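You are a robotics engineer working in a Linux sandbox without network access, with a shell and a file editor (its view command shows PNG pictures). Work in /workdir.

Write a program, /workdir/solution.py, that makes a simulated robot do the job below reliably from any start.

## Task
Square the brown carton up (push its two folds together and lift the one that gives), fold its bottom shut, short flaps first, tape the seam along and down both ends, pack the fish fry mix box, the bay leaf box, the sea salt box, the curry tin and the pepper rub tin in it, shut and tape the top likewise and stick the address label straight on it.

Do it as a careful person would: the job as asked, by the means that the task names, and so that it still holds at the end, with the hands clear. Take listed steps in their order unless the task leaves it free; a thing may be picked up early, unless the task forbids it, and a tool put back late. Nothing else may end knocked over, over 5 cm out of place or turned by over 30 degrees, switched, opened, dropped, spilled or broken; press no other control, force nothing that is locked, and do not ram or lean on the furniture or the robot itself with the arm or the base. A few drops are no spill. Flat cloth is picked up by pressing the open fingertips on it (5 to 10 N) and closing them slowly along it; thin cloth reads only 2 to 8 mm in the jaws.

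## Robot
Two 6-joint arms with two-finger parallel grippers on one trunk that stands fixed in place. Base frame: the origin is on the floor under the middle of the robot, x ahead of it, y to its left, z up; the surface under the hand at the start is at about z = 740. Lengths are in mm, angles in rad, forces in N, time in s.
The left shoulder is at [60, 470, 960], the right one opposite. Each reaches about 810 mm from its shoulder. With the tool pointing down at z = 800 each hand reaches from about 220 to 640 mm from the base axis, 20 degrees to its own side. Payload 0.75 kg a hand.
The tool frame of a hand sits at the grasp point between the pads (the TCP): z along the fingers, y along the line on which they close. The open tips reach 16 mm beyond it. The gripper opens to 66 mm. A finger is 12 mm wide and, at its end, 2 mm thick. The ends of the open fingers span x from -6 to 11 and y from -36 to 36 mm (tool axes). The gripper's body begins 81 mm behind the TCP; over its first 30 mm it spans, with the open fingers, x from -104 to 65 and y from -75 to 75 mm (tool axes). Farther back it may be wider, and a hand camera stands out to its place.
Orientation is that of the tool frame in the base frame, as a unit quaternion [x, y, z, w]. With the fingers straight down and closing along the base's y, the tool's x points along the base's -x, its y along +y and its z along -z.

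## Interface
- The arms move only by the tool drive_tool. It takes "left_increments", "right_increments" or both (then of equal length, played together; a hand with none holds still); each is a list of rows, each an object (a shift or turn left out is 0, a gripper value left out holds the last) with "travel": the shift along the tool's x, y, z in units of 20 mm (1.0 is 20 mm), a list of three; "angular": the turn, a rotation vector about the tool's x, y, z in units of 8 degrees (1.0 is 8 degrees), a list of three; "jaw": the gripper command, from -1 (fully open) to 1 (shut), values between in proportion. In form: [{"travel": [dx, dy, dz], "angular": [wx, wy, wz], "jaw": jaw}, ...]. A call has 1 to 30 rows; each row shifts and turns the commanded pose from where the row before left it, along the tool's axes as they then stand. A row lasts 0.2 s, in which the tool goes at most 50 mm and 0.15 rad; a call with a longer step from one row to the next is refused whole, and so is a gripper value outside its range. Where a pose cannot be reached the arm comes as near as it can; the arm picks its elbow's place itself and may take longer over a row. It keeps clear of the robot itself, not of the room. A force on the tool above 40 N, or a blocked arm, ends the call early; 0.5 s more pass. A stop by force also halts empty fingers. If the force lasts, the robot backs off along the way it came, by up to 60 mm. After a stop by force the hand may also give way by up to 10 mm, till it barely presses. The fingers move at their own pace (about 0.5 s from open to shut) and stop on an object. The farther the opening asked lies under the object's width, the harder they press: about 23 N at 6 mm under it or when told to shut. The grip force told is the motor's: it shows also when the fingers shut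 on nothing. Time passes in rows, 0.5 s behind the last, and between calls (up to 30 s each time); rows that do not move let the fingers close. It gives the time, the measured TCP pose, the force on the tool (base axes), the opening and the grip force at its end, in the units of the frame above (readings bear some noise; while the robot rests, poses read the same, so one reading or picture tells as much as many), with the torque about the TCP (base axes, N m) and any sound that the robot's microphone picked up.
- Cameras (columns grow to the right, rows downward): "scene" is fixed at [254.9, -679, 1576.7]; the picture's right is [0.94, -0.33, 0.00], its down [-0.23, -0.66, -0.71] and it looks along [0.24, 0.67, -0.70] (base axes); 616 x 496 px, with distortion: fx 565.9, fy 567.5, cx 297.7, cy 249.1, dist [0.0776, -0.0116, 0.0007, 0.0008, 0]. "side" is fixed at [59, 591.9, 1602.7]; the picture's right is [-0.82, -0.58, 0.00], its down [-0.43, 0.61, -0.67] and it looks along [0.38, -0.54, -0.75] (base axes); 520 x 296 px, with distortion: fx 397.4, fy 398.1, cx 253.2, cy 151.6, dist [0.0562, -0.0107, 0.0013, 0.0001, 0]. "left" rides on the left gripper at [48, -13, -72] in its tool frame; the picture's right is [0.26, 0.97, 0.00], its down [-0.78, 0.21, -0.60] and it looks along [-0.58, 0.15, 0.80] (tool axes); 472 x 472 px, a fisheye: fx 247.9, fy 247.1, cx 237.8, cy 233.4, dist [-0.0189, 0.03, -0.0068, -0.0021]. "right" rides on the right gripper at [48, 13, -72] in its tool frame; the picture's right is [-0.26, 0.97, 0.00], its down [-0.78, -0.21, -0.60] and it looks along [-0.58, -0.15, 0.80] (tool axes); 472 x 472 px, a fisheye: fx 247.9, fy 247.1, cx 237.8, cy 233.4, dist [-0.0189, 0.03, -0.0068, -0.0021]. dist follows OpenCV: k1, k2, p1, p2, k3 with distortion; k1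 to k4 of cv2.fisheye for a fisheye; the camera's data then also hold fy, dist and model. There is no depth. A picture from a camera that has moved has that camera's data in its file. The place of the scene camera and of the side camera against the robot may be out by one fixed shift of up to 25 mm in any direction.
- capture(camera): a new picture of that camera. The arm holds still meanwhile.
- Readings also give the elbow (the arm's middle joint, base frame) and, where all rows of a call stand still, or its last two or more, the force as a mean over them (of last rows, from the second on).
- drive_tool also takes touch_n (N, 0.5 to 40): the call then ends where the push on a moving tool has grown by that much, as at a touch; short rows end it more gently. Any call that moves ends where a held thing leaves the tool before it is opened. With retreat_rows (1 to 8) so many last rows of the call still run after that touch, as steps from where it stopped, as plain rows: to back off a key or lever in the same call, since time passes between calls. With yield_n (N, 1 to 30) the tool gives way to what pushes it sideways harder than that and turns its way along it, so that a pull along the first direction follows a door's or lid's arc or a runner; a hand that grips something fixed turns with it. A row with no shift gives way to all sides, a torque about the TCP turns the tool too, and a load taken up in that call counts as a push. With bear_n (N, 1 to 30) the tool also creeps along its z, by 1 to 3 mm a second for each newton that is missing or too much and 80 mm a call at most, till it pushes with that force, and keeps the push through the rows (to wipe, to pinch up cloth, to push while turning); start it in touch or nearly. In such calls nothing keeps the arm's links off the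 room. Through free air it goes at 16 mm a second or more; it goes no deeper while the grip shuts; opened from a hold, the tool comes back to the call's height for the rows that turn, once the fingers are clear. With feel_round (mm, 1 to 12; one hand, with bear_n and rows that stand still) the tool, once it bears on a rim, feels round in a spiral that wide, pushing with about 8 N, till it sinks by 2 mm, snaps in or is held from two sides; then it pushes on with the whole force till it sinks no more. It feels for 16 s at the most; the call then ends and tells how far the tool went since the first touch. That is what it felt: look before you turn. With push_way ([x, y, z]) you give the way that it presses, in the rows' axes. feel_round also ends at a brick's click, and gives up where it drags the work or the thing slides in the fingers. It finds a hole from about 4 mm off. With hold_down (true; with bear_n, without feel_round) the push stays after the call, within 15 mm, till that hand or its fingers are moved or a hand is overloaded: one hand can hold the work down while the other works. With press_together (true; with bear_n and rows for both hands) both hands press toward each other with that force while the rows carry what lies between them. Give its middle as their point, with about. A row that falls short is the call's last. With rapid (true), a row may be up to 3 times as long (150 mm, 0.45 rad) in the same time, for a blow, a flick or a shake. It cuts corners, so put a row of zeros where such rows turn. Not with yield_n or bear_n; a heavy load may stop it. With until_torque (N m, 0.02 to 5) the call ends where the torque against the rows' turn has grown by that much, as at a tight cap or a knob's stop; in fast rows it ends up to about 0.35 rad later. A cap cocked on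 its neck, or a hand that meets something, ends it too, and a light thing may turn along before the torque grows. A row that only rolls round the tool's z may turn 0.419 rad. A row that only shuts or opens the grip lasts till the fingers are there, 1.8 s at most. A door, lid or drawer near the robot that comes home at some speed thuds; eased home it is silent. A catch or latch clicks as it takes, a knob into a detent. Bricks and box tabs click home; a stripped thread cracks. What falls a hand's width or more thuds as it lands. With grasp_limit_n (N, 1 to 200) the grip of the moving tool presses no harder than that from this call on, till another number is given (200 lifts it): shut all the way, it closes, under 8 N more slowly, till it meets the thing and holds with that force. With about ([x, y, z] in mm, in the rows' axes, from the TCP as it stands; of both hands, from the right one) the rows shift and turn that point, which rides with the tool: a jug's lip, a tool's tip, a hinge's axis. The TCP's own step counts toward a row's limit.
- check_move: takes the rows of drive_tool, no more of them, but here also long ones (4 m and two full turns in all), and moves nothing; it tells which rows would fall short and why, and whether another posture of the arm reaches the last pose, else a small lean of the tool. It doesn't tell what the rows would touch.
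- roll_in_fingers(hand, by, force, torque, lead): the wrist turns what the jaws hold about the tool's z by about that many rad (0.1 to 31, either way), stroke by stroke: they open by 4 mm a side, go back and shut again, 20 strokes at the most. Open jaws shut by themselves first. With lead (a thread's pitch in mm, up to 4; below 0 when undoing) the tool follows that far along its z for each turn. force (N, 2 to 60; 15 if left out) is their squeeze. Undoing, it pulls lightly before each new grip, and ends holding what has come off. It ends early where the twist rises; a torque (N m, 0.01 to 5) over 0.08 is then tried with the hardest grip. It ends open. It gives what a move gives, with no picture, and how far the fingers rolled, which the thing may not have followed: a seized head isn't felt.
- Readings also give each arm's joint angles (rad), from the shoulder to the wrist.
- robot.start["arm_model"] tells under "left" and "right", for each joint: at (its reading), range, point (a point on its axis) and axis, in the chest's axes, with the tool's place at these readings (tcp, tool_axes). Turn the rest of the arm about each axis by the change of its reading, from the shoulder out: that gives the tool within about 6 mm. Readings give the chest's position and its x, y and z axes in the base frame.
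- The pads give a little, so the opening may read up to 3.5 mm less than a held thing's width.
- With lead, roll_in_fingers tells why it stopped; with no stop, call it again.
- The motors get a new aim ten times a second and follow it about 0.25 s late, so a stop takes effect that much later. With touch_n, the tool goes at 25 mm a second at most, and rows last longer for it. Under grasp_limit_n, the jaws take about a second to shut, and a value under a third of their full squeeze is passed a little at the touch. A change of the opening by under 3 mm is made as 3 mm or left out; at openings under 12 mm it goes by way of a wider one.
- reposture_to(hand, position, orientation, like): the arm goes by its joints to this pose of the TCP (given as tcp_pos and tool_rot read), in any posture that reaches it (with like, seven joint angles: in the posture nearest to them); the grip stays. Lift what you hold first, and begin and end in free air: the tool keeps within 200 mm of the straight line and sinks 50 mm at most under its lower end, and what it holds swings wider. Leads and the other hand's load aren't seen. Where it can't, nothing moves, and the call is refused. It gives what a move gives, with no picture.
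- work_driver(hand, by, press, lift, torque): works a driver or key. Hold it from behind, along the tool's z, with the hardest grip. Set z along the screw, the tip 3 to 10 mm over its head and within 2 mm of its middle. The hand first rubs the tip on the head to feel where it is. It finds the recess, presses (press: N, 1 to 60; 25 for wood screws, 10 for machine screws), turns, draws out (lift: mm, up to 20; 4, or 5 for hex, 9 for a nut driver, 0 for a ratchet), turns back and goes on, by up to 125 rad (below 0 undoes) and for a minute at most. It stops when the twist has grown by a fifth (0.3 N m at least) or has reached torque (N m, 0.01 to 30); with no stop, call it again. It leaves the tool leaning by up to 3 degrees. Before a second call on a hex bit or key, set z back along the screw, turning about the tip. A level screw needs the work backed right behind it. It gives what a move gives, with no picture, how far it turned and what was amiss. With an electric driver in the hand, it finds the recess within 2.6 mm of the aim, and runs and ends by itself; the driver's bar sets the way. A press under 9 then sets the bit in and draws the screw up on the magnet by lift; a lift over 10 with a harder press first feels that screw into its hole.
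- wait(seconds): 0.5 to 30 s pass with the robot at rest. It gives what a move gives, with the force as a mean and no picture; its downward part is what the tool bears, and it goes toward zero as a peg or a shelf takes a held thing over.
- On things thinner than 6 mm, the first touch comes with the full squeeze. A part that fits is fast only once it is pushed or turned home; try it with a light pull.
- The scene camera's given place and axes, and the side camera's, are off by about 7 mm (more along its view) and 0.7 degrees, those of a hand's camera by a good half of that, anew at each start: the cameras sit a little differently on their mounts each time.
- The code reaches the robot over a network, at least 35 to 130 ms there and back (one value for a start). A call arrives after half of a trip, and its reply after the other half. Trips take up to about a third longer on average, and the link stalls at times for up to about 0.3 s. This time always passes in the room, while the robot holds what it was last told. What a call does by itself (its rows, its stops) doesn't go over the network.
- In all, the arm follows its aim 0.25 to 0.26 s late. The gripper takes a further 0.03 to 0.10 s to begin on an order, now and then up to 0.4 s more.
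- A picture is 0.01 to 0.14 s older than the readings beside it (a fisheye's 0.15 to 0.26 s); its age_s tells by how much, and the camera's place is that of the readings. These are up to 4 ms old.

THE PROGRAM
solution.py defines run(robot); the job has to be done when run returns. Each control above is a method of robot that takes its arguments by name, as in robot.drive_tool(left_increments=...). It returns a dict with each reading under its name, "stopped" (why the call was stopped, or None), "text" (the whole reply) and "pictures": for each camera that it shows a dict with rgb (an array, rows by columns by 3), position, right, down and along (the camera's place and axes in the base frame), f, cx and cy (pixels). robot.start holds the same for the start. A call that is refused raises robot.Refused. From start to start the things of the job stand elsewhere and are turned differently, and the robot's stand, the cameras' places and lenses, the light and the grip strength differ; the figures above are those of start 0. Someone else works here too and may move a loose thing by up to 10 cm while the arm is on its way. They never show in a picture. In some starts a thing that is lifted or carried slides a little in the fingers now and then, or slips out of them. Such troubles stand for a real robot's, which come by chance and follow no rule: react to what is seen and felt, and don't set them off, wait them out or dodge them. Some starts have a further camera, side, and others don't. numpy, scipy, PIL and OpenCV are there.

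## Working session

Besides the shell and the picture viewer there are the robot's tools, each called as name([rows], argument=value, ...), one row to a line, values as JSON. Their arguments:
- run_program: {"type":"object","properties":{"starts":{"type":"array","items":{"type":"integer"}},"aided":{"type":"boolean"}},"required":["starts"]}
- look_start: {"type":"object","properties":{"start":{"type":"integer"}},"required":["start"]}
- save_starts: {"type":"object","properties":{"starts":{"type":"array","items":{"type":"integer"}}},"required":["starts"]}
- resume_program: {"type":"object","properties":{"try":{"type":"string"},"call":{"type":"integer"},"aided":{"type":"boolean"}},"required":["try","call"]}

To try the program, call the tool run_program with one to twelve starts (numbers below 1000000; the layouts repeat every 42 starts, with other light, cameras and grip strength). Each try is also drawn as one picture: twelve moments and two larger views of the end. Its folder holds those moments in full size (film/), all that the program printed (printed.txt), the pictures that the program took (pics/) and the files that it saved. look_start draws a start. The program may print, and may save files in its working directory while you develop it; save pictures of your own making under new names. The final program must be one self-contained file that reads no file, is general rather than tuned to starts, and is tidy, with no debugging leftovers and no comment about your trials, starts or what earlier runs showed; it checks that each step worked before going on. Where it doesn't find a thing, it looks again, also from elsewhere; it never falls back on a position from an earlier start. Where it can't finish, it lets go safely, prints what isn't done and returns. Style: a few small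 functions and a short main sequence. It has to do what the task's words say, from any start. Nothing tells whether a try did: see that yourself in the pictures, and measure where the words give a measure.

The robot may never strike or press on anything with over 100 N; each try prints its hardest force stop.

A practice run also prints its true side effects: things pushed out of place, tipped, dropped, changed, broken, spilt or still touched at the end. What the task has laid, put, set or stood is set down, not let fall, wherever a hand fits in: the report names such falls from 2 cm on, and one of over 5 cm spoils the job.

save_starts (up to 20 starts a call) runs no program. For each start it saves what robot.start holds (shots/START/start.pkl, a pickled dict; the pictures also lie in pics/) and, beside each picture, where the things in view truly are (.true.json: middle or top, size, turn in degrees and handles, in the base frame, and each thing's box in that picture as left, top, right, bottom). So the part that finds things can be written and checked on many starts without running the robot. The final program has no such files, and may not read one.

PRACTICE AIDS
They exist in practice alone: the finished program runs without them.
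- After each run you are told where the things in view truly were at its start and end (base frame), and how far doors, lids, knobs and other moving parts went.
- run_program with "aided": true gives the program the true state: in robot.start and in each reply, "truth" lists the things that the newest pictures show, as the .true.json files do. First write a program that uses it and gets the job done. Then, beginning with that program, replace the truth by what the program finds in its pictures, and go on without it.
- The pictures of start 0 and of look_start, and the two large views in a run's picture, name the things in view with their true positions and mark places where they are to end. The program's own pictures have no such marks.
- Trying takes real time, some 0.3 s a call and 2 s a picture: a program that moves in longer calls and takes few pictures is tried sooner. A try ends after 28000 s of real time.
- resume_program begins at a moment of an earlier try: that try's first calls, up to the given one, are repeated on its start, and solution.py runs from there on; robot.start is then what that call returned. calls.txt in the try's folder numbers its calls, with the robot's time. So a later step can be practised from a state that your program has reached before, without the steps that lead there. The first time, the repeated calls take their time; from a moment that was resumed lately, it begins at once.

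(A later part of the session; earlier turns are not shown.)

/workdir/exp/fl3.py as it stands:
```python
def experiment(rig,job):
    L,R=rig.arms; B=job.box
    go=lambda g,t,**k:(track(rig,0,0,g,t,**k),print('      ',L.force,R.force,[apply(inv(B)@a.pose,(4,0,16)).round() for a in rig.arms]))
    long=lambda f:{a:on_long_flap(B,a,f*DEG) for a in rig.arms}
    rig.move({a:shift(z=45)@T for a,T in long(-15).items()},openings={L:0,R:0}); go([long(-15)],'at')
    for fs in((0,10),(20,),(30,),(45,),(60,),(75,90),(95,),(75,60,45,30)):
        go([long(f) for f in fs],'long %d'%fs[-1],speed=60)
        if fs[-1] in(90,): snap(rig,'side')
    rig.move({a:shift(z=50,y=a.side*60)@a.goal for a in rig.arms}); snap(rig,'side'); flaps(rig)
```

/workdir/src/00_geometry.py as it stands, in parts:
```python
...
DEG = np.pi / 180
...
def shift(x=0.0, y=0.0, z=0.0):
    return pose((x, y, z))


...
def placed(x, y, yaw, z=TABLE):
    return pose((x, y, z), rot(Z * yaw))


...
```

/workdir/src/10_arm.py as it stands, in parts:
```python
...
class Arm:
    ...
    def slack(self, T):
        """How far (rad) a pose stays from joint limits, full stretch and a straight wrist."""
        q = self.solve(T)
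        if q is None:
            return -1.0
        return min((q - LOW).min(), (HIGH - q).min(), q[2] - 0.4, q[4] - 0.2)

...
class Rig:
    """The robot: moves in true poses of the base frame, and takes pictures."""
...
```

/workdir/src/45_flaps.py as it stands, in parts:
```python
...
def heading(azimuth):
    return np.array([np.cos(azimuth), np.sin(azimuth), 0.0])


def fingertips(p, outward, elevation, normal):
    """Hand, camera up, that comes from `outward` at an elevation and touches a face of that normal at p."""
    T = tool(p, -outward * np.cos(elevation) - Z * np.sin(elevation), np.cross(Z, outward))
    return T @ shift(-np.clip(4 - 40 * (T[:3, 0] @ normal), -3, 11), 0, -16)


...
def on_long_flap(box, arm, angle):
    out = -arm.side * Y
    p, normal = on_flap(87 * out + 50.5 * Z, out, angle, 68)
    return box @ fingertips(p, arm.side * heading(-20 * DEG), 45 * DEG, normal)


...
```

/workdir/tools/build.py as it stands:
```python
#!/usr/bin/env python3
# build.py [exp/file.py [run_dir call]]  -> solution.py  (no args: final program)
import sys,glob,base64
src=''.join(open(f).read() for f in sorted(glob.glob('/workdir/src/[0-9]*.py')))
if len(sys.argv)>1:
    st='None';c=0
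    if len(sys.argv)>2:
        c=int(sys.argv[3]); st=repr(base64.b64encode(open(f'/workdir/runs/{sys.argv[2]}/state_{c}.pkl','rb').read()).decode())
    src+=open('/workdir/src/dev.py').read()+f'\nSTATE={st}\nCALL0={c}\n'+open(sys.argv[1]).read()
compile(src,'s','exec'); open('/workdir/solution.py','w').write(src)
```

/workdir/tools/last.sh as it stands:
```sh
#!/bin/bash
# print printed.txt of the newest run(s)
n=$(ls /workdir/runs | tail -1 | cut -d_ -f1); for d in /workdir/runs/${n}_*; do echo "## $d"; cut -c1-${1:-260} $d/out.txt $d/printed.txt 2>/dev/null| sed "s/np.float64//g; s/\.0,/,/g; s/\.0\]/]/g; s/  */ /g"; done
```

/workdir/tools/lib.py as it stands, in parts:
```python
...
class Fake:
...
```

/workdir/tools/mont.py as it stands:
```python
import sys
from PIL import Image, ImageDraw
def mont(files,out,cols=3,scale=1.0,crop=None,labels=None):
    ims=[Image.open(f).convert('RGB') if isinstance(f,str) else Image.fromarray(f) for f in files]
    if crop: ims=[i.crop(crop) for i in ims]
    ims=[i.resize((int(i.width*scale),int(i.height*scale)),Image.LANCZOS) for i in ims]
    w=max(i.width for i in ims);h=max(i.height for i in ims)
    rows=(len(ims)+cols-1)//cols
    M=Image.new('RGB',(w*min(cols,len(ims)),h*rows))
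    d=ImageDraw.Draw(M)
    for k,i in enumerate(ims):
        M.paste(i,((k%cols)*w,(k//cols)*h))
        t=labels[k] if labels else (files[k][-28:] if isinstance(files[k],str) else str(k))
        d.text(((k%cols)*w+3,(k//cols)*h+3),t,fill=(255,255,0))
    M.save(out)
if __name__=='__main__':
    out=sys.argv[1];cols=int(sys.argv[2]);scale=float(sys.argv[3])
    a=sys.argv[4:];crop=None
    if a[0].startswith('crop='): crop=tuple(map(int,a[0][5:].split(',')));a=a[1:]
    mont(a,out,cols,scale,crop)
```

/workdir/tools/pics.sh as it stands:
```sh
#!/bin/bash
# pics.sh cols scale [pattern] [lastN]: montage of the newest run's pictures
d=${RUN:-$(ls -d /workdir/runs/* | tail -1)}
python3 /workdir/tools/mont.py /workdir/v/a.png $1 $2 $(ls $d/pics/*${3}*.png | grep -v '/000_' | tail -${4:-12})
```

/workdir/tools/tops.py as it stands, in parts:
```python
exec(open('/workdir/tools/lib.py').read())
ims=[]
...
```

resume_program(try="039_start27", call=68, aided=true)

```text
start 27: the program ran to its end; ended at 105 s after 0 calls; force stops 0; side effects: none; picture: runs/040_start27/film.png
truly, at the start (base frame, mm): brown carton middle [395.0, -45.0, 742.0], turned -90.0 degrees; fish fry mix box middle [375.0, 275.0, 772.0], turned 135.0 degrees; brown carton inside top [350.0, -45.0, 828.0], turned -90.0 degrees; bay leaf box middle [482.0, 306.0, 767.0], turned 135.0 degrees; sea salt box middle [483.0, 446.0, 769.0], turned 135.0 degrees; curry tin middle [412.0, 383.0, 772.0], turned 132.0 degrees; pepper rub tin middle [554.0, 368.0, 772.0], turned 132.0 degrees; address label middle [639.0, -430.0, 815.0], turned -90.0 degrees; brown carton front bottom flap middle [301.0, -45.0, 742.0], turned to 0.0 degrees (shut 90.0, open 0.0); brown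 carton left bottom flap middle [305.0, -10.0, 749.0], turned to 0.0 degrees (shut 90.0, open 0.0); brown carton left wall middle [395.0, -10.0, 749.0], turned to 2.0 degrees (shut 90.0, open 0.0); brown carton back bottom flap middle [301.0, -215.0, 752.0], turned to 0.0 degrees (shut 90.0, open 0.0); brown carton back wall middle [395.0, -215.0, 752.0], turned to 178.0 degrees (shut 90.0, open 0.0); seasoning board middle [445.0, 339.0, 746.0], turned 132.0 degrees; brown carton left top flap middle [485.0, -10.0, 749.0], turned to 0.0 degrees (shut 90.0, open 0.0); brown carton front top flap middle [489.0, -45.0, 742.0], turned to 0.0 degrees (shut 90.0, open 0.0)
truly, at the end (base frame, mm): brown carton middle [317.0, -129.0, 876.0], turned -74.0 degrees; fish fry mix box middle [375.0, 275.0, 772.0], turned 135.0 degrees; brown carton inside top [400.0, -106.0, 921.0], turned -74.0 degrees; bay leaf box middle [482.0, 306.0, 767.0], turned 135.0 degrees; sea salt box middle [483.0, 446.0, 769.0], turned 135.0 degrees; curry tin middle [412.0, 383.0, 772.0], turned 132.0 degrees; pepper rub tin middle [554.0, 368.0, 772.0], turned 132.0 degrees; address label middle [639.0, -430.0, 815.0], turned -90.0 degrees; brown carton right bottom flap middle [425.0, -188.0, 941.0], turned to 65.3 degrees (shut 90.0, open 0.0); brown carton left bottom flap middle [378.0, -33.0, 924.0], turned to 88.9 degrees (shut 90.0, open 0.0); brown carton front bottom flap middle [316.0, -130.0, 970.0], turned to -1.4 degrees (shut 90.0, open 0.0); brown carton back bottom flap middle [486.0, -88.0, 970.0], turned to -1.4 degrees (shut 90.0, open 0.0); brown carton right wall middle [434.0, -226.0, 876.0], turned to 87.7 degrees (shut 90.0, open 0.0); brown carton left wall middle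 [368.0, 9.0, 876.0], turned to 87.7 degrees (shut 90.0, open 0.0); brown carton back wall middle [485.0, -88.0, 876.0], turned to 92.3 degrees (shut 90.0, open 0.0); brown carton right top flap middle [434.0, -226.0, 787.0], turned to -0.0 degrees (shut 90.0, open 0.0)
truly, parts that move: brown carton front bottom flap turns from 90 (shut) to 0 (open) degrees: 0 at the start, -4.2 to 0 on the way, -1.4 at the end; brown carton left bottom flap turns from 90 (shut) to 0 (open) degrees: 0 at the start, 0 to 124.4 on the way, 88.9 at the end; brown carton left wall turns from 90 (shut) to 0 (open) degrees: 2 at the start, 2 to 100.7 on the way, 87.7 at the end; brown carton back bottom flap turns from 90 (shut) to 0 (open) degrees: 0 at the start, -4.2 to 0 on the way, -1.4 at the end; brown carton back wall turns from 90 (shut) to 0 (open) degrees: 178 at the start, 79.3 to 178 on the way, 92.3 at the end; brown carton left top flap turns from 90 (shut) to 0 (open) degrees: 0 at the start, 0 to 0 on the way, 0 at the end; brown carton front top flap turns from 90 (shut) to 0 (open) degrees: 0 at the start, 0 to 0 on the way, 0 at the end; brown carton right bottom flap turns from 90 (shut) to 0 (open) degrees: -0 at the start, -0 to 124.9 on the way, 65.3 at the end
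```

```bash
cd /workdir && tools/last.sh; tools/pics.sh 2 1.2 side 2
```

```text
## /workdir/runs/040_start27
Traceback (most recent call last):
 File "solution.py", line 636, in run
 try: experiment(rig,job)
 ~~~~~~~~~~^^^^^^^^^
 File "solution.py", line 658, in experiment
 rig.move({a:shift(z=45)@T for a,T in long(-15).items()},openings={L:0,R:0}); go([long(-15)],'at')
 ~~~~~~~~^^^^^^^^^^^^^^^^^^^^^^^^^^^^^^^^^^^^^^^^^^^^^^^^^^^^^^^^^^^^^^^^^^^
 File "solution.py", line 236, in move
 ways = {arm: [arm.aim] + [arm.as_read(T) for T in (way if isinstance(way, list) else [way])]
 ~~~~~~~~~~~^^^
 File "solution.py", line 170, in as_read
 raise Failed(f"the {self.name} arm cannot reach {np.round(T[:3, 3])}")
<run_path>.Failed: the left arm cannot reach [ 505. -60. 1040.]

== CHECKPOINT end call 68 t 105.1
```

View /workdir/v/a.png

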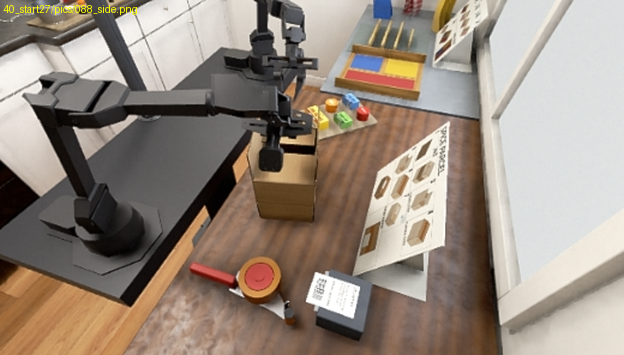

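```bash
cd /workdir && python3 - <<'E'
s=open('src/45_flaps.py').read()
s=s.replace("return box @ fingertips(p, arm.side * heading(-20 * DEG), 45 * DEG, normal)","return box @ fingertips(p, arm.side * heading(np.interp(angle, [0, 1], [-10, 5]) * DEG), 30 * DEG, normal)")
open('src/45_flaps.py','w').write(s)
s=open('exp/fl3.py').read()
s=s.replace("long(-15)","long(-18)").replace("shift(z=45)@T","shift(z=35,y=20*a.side)@T")
open('exp/fl3.py','w').write(s)
exec(open('/workdir/tools/lib.py').read())
rig=Rig(Fake(27)); B=placed(400,-106,106*DEG,875.5)
print([[round(float(a.slack(shift(z=z)@on_long_flap(B,a,f*DEG))),2) for a in rig.arms] for f,z in((-18,35),(-18,0),(30,0),(60,0),(95,0))])
E
python3 tools/build.py exp/fl3.py 039_start27 68
```

```text
[[0.41, 0.8], [0.43, 0.77], [0.34, 0.94], [0.11, 0.87], [0.04, 0.77]]
```

resume_program(try="039_start27", call=68, aided=true)

```text
start 27: the program ran to its end; ended at 125 s after 13 calls; force stops 1, the hardest at 40 N; side effects: none; picture: runs/041_start27/film.png
truly, at the start (base frame, mm): brown carton middle [395.0, -45.0, 742.0], turned -90.0 degrees; fish fry mix box middle [375.0, 275.0, 772.0], turned 135.0 degrees; brown carton inside top [350.0, -45.0, 828.0], turned -90.0 degrees; bay leaf box middle [482.0, 306.0, 767.0], turned 135.0 degrees; sea salt box middle [483.0, 446.0, 769.0], turned 135.0 degrees; curry tin middle [412.0, 383.0, 772.0], turned 132.0 degrees; pepper rub tin middle [554.0, 368.0, 772.0], turned 132.0 degrees; address label middle [639.0, -430.0, 815.0], turned -90.0 degrees; brown carton front bottom flap middle [301.0, -45.0, 742.0], turned to 0.0 degrees (shut 90.0, open 0.0); brown carton left bottom flap middle [305.0, -10.0, 749.0], turned to 0.0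 degrees (shut 90.0, open 0.0); brown carton left wall middle [395.0, -10.0, 749.0], turned to 2.0 degrees (shut 90.0, open 0.0); brown carton back bottom flap middle [301.0, -215.0, 752.0], turned to 0.0 degrees (shut 90.0, open 0.0); brown carton back wall middle [395.0, -215.0, 752.0], turned to 178.0 degrees (shut 90.0, open 0.0); seasoning board middle [445.0, 339.0, 746.0], turned 132.0 degrees; brown carton left top flap middle [485.0, -10.0, 749.0], turned to 0.0 degrees (shut 90.0, open 0.0); brown carton front top flap middle [489.0, -45.0, 742.0], turned to 0.0 degrees (shut 90.0, open 0.0)
truly, at the end (base frame, mm): brown carton middle [403.0, -140.0, 876.0], turned -48.0 degrees; fish fry mix box middle [375.0, 275.0, 772.0], turned 135.0 degrees; brown carton inside top [468.0, -83.0, 921.0], turned -48.0 degrees; bay leaf box middle [482.0, 306.0, 767.0], turned 135.0 degrees; sea salt box middle [483.0, 446.0, 769.0], turned 135.0 degrees; curry tin middle [412.0, 383.0, 772.0], turned 132.0 degrees; pepper rub tin middle [554.0, 368.0, 772.0], turned 132.0 degrees; address label middle [639.0, -430.0, 815.0], turned -90.0 degrees; brown carton front bottom flap middle [403.0, -140.0, 970.0], turned to 0.9 degrees (shut 90.0, open 0.0); brown carton back bottom flap middle [536.0, -30.0, 970.0], turned to 0.9 degrees (shut 90.0, open 0.0); brown carton right bottom flap middle [526.0, -146.0, 941.0], turned to 65.5 degrees (shut 90.0, open 0.0); brown carton left bottom flap middle [415.0, -26.0, 936.0], turned to 73.2 degrees (shut 90.0, open 0.0); brown carton back wall middle [536.0, -29.0, 876.0], turned to 92.1 degrees (shut 90.0, open 0.0); brown carton left wall middle [389.0, 6.0, 876.0], turned to 87.9 degrees (shut 90.0, open 0.0); brown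 carton right wall middle [551.0, -176.0, 876.0], turned to 87.9 degrees (shut 90.0, open 0.0); brown carton front top flap middle [403.0, -141.0, 783.0], turned to -0.3 degrees (shut 90.0, open 0.0)
truly, parts that move: brown carton front bottom flap turns from 90 (shut) to 0 (open) degrees: 0 at the start, -1.4 to 8.6 on the way, 0.9 at the end; brown carton left bottom flap turns from 90 (shut) to 0 (open) degrees: 0 at the start, 0 to 88.9 on the way, 73.2 at the end; brown carton left wall turns from 90 (shut) to 0 (open) degrees: 2 at the start, 2 to 88.8 on the way, 87.9 at the end; brown carton back bottom flap turns from 90 (shut) to 0 (open) degrees: 0 at the start, -1.4 to 3 on the way, 0.9 at the end; brown carton back wall turns from 90 (shut) to 0 (open) degrees: 178 at the start, 91.2 to 178 on the way, 92.1 at the end; brown carton left top flap turns from 90 (shut) to 0 (open) degrees: 0 at the start, 0 to 0 on the way, 0 at the end; brown carton front top flap turns from 90 (shut) to 0 (open) degrees: 0 at the start, -2.6 to 0 on the way, -0.3 at the end; brown carton right bottom flap turns from 90 (shut) to 0 (open) degrees: 65.3 at the start, 65.3 to 65.6 on the way, 65.5 at the end
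```

```bash
cd /workdir; cat src/00_geometry.py src/10_arm.py src/20_vision.py
```

```text
"""Set up, pack, tape and label a carton with two arms."""
import cv2
import numpy as np
from scipy.ndimage import map_coordinates
from scipy.optimize import least_squares
from scipy.spatial.transform import Rotation

X, Y, Z = np.eye(3)
DEG = np.pi / 180
TABLE = 740.0


class Failed(Exception):
    """A step did not work and cannot be put right."""


# ---------------------------------------------------------------- geometry

def unit(v):
    return np.asarray(v, float) / np.linalg.norm(v)


def rot(vector):
    return cv2.Rodrigues(np.array(vector, float))[0]


def rotvec(R):
    return Rotation.from_matrix(R[:3, :3]).as_rotvec()


def pose(p=(0, 0, 0), R=np.eye(3)):
    T = np.eye(4)
    T[:3, :3], T[:3, 3] = R, p
    return T


def shift(x=0.0, y=0.0, z=0.0):
    return pose((x, y, z))


def turn(axis, angle, about=(0, 0, 0)):
    R = rot(np.asarray(axis, float) * angle)
    return pose(about - R @ about, R)


def inv(T):
    return pose(-T[:3, :3].T @ T[:3, 3], T[:3, :3].T)


def apply(T, points):
    return np.asarray(points, float) @ T[:3, :3].T + T[:3, 3]


def placed(x, y, yaw, z=TABLE):
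    return pose((x, y, z), rot(Z * yaw))


def yaw_of(T):
    return np.arctan2(T[1, 0], T[0, 0])


def wrap(angle, period=2 * np.pi):
    return (angle + period / 2) % period - period / 2


def tool(p, along, closing, point=(0, 0, 0)):
    """Tool pose with the fingers `along`, closing along `closing` and the tool's `point` at p."""
    z = unit(along)
    y = unit(closing - z * (z @ closing))
    R = np.column_stack([np.cross(y, z), y, z])
    return pose(p - R @ point, R)


def between(A, B, t):
    R = A[:3, :3] @ rot(rotvec(inv(A) @ B) * t)
    return pose(A[:3, 3] + t * (B - A)[:3, 3], R)


def gap(A, B):
    """Distance and angle between two poses."""
    return np.linalg.norm((A - B)[:3, 3]), np.linalg.norm(rotvec(inv(A) @ B))


def skew(v):
    return np.array([[0, -v[2], v[1]], [v[2], 0, -v[0]], [-v[1], v[0], 0]])


# ---------------------------------------------------------------- arms

LOW = np.array([-3.054, -1.815, 0.035, -3.054, -1.833, -3.054])
HIGH = np.array([3.054, 1.222, 3.107, 3.054, 2.199, 3.054])
UPPER_ARM, ELBOW_SET, FOREARM, HAND = np.hypot(60, 300), np.arctan2(60, 300), 300.0, 199.7
REST = np.array([0.6, 0.4, 1.6, 0.0, 1.2, 0.0])
STIFFNESS = np.array([72, 130, 200, 41, 60, 20]) * 1000.0
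# Spread of the calibration terms: joint zeros, joint scales, droop, base shift and tilt, camera shift and tilt.
SPREAD = np.r_[np.array([0.6, 0.6, 0.6, 2, 2, 2]) * DEG, [0.5 * DEG] * 6, [0.2 * DEG] * 4,
               [3.0] * 3, [0.3 * DEG] * 3, 2.5, 2.5, 6.0, [0.4 * DEG] * 3]


class Arm:
    """One arm: kinematics, its calibration and the pose that it was last told."""

    def __init__(self, name, side, reply):
        self.name, self.side = name, side
        self.shoulder = np.array([60.0, 470.0 * side, 960.0])
        self.terms = np.zeros(len(SPREAD))
        self.update(reply)
        self.aim = self.read

    def update(self, reply):
        def value(key):
            return np.array(reply[f"{self.name}_{key}"], float)
        self.read = pose(value("tcp_pos"), Rotation.from_quat(value("tool_rot")).as_matrix())
        self.q = np.delete(value("joint angles"), 2)
        self.force, self.opening = value("contact_force"), float(value("opening"))

    def chain(self, q):
        """Tool pose, and a point and the axis of each joint."""
        R, points, axes = np.eye(3), [self.shoulder], []
        links = ((0, 0, 0), (60, 0, 300), (0, 0, FOREARM), (0, 0, 0), (0, 0, 0), (0, 0, HAND))
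        roll = -self.side * Z
        for angle, axis, link in zip(q, (roll, Y, Y, roll, Y, roll), links):
            axes.append(R @ axis)
            R = R @ rot(axis * angle)
            points.append(points[-1] + R @ link)
        return pose(points[-1], R), np.array(points[:-1]), np.array(axes)

    def solve(self, T, flipped=False):
        """Joint angles for a tool pose, or None beyond the arm's reach."""
        w = T[:3, 3] - HAND * T[:3, 2] - self.shoulder
        c = (w @ w - UPPER_ARM ** 2 - FOREARM ** 2) / (2 * UPPER_ARM * FOREARM)
        if abs(c) > 1:
            return None
        yaw, bend, s = np.arctan2(w[1], w[0]), np.arccos(c), -1 if flipped else 1
        lean = np.arctan2(np.hypot(w[0], w[1]), w[2]) - np.arctan2(FOREARM * np.sin(bend), UPPER_ARM + FOREARM * c)
        M = (rot(Z * yaw) @ rot(Y * (lean + bend))).T @ T[:3, :3]
        return np.array([-self.side * yaw, lean - ELBOW_SET, bend + ELBOW_SET,
                         -self.side * np.arctan2(s * M[1, 2], s * M[0, 2]), s * np.arccos(np.clip(M[2, 2], -1, 1)),
                         -self.side * np.arctan2(s * M[2, 1], -s * M[2, 0])])

    def slack(self, T):
        """How far (rad) a pose stays from joint limits, full stretch and a straight wrist."""
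        q = self.solve(T)
        if q is None:
            return -1.0
        return min((q - LOW).min(), (HIGH - q).min(), q[2] - 0.4, q[4] - 0.2)

    def basis(self, q):
        """Effect of each calibration term on the tool (shift at the TCP, turn), without the camera's terms."""
        T, points, axes = self.chain(q)
        J = np.vstack([np.cross(axes, T[:3, 3] - points).T, axes.T])
        masses = ((0.8, 0.3 * points[1] + 0.7 * points[2], 2), (0.75, (points[2] + points[3]) / 2, 4),
                  (0.85, apply(T, (-8, 0, -115)), 6))
        load = np.array([sum(np.cross(p - points[j], -0.00981 * m * Z) @ axes[j] for m, p, n in masses if j < n)
                         for j in range(6)])
        base = np.block([[np.eye(3), -skew(T[:3, 3] - self.shoulder)], [np.zeros((3, 3)), np.eye(3)]])
        return np.hstack([J, J * (q - REST), (J * load)[:, 1:5], base])

    def corrected(self, read, q):
        """True tool pose for a pose that the motors read."""
        error = self.basis(q) @ self.terms[:-6]
        return pose(read[:3, 3] + error[:3], rot(error[3:]) @ read[:3, :3])

    def as_read(self, T):
        """Pose that the motors read when the tool truly is at T."""
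        read = T
        for _ in range(2):
            q = self.solve(read)
            if q is None:
                raise Failed(f"the {self.name} arm cannot reach {np.round(T[:3, 3])}")
            error = self.basis(q) @ self.terms[:-6]
            read = pose(T[:3, 3] - error[:3], rot(-error[3:]) @ T[:3, :3])
        return read

    def pressing(self, T, force):
        """Goal at which the soft joints make the tool, held back at T, push with `force`."""
        q = self.solve(T)
        if q is None:
            return T
        _, points, axes = self.chain(q)
        J = np.cross(axes, T[:3, 3] - points)
        bend = J @ force / STIFFNESS
        return pose(T[:3, 3] + bend @ J, rot(bend @ axes) @ T[:3, :3])

    @property
    def pose(self):
        return self.corrected(self.read, self.q)

    @property
    def goal(self):
        """True pose that belongs to the commanded one."""
        return self.corrected(self.aim, self.q)


def jaw_for(opening):
    return float(np.clip(1 - opening / 33.0, -1, 1))


class Rig:
    """The robot: moves in true poses of the base frame, and takes pictures."""

    def __init__(self, robot):
        self.robot, self.reply = robot, robot.start
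        self.left, self.right = Arm("left", 1, robot.start), Arm("right", -1, robot.start)
        self.arms = (self.left, self.right)
        self.fixed = {name: np.eye(4) for name in ("scene", "side") if name in robot.start["pictures"]}

    def note(self, reply):
        self.reply = reply
        for arm in self.arms:
            arm.update(reply)
        return reply["stopped"]

    def play(self, aims, openings=None, **options):
        """Send one commanded pose per row for each arm in `aims`. Returns why it stopped, if it did."""
        for first in range(0, len(next(iter(aims.values()))), 30):
            rows = {}
            for arm, path in aims.items():
                rows[arm.name + "_increments"] = part = []
                for T in path[first:first + 30]:
                    step, arm.aim = inv(arm.aim) @ T, T
                    part.append({"travel": list(step[:3, 3] / 20), "angular": list(rotvec(step) / (8 * DEG))})
                if openings and arm in openings:
                    part[0]["jaw"] = jaw_for(openings[arm])
            stopped = self.note(self.robot.drive_tool(**rows, **options))
            if "out of reach" in self.reply["text"]:
                stopped = stopped or "out of reach"
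            if stopped:
                for arm in aims:
                    arm.aim = arm.read
                return stopped
        return None

    def move(self, ways, speed=150, openings=None, **options):
        """Go straight through the waypoints of each arm (equally many), at `speed` mm/s at most."""
        ways = {arm: [arm.aim] + [arm.as_read(T) for T in (way if isinstance(way, list) else [way])]
                for arm, way in ways.items()}
        aims = {arm: [] for arm in ways}
        for k in range(1, len(next(iter(ways.values())))):
            gaps = np.max([gap(way[k - 1], way[k]) for way in ways.values()], axis=0)
            count = int(np.ceil(max(gaps[0] / (0.2 * speed), gaps[1] / min(0.14, speed / 900), 1e-3)))
            for arm, way in ways.items():
                aims[arm] += [between(way[k - 1], way[k], (i + 1) / count) for i in range(count)]
        return self.play(aims, openings, **options)

    def swing(self, goals, openings=None):
        """Go to a pose of each arm evenly by its joints."""
        ends = {arm: (arm.solve(arm.aim), arm.solve(arm.as_read(T))) for arm, T in goals.items()}
        count = 2
        while True:
            aims = {arm: [arm.chain(a + (b - a) * t)[0] for t in np.linspace(0, 1, count + 1)]
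                    for arm, (a, b) in ends.items()}
            worst = np.max([gap(A, B) for path in aims.values() for A, B in zip(path, path[1:])], axis=0)
            need = max(worst[0] / 42, worst[1] / 0.14)
            if need <= 1:
                return self.play({arm: path[1:] for arm, path in aims.items()}, openings)
            count = int(count * need) + 1

    def settle(self, goals, within=1.2):
        """Take out what friction and droop leave between the tools and their goals."""
        for _ in range(4):
            aims = {}
            for arm, T in goals.items():
                off, angle = gap(arm.pose, T)
                if off > within or angle > 0.8 * DEG:
                    step = inv(arm.pose) @ T
                    aims[arm] = [arm.aim @ between(np.eye(4), step, min(0.9, 30 / off, 0.12 / angle))]
            if not aims or self.play(aims):
                return

    def grip(self, openings, **options):
        return self.play({arm: [arm.aim] * 3 for arm in openings}, openings, **options)

    def look(self, camera):
        """A new picture of a fixed camera (by name) or of an arm's camera."""
        name = camera if isinstance(camera, str) else camera.name
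        view = View(self.robot.capture(camera=name)["pictures"][name])
        return view.moved(self.fixed[name] @ view.T) if name in self.fixed else view.on(camera)


# ---------------------------------------------------------------- pictures

class View:
    """A picture with its camera."""

    def __init__(self, picture):
        self.rgb = np.asarray(picture["rgb"])
        axes = np.column_stack([picture[key] for key in ("right", "down", "along")])
        self.T = pose(picture["position"], Rotation.from_matrix(axes).as_matrix())
        self.focal = np.array([picture["f"], picture.get("fy", picture["f"])], float)
        self.centre = np.array([picture["cx"], picture["cy"]], float)
        self.dist = np.array(picture.get("dist", np.zeros(5)), float)
        self.fisheye = picture.get("model") == "fisheye"

    def moved(self, T):
        view = object.__new__(View)
        view.__dict__.update(self.__dict__, T=T)
        return view

    def on(self, arm):
        """The same picture with its camera where the arm's calibration puts it."""
        self.given, self.read, self.q, self.opening = self.T, arm.read, arm.q, arm.opening
        return self.recalibrated(arm)

    def recalibrated(self, arm):
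        self.tool = arm.corrected(self.read, self.q)
        return self.moved(self.tool @ inv(self.read) @ self.given @ pose(arm.terms[-6:-3], rot(arm.terms[-3:])))

    def project(self, points):
        x, y, z = np.moveaxis((np.asarray(points, float) - self.T[:3, 3]) @ self.T[:3, :3], -1, 0)
        k = self.dist
        if self.fisheye:
            r = np.hypot(x, y) + 1e-9
            t = np.arctan2(r, z)
            scale = np.minimum(t, 1.5) * np.polyval([*k[3::-1], 1], np.minimum(t, 1.2) ** 2) / r
            u, v = x * scale, y * scale
        else:
            x, y = np.clip(x / np.maximum(z, 1), -2, 2), np.clip(y / np.maximum(z, 1), -2, 2)
            r2 = np.minimum(x * x + y * y, 1.5)
            scale = np.polyval([k[4], k[1], k[0], 1], r2)
            u = x * scale + 2 * k[2] * x * y + k[3] * (r2 + 2 * x * x)
            v = y * scale + 2 * k[3] * x * y + k[2] * (r2 + 2 * y * y)
        return np.stack([u, v], -1) * self.focal + self.centre

    def inside(self, pixels, margin=3):
        ok = ((pixels >= margin) & (pixels < np.array(self.rgb.shape[1::-1]) - margin)).all(-1)
        return ok & (np.linalg.norm(pixels - self.centre, axis=-1) < 252) if self.fisheye else ok

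    def rays(self, pixels):
        K = np.array([[self.focal[0], 0, self.centre[0]], [0, self.focal[1], self.centre[1]], [0, 0, 1]])
        undistort = cv2.fisheye.undistortPoints if self.fisheye else cv2.undistortPoints
        flat = undistort(np.array(pixels, float).reshape(-1, 1, 2), K, self.dist).reshape(-1, 2)
        return np.c_[flat, np.ones(len(flat))] @ self.T[:3, :3].T

    def on_level(self, pixels, z):
        rays = self.rays(pixels)
        return self.T[:3, 3] + rays * ((z - self.T[2, 3]) / rays[:, 2:])

    def sample(self, image, pixels):
        """Values of an image of this view's size at pixels given in an array of two or three dimensions."""
        grid = np.asarray(pixels, np.float32).reshape(len(pixels), -1, 2)
        values = cv2.remap(image, grid[..., 0], grid[..., 1], cv2.INTER_LINEAR)
        return values.reshape(pixels.shape[:-1] + image.shape[2:])
```

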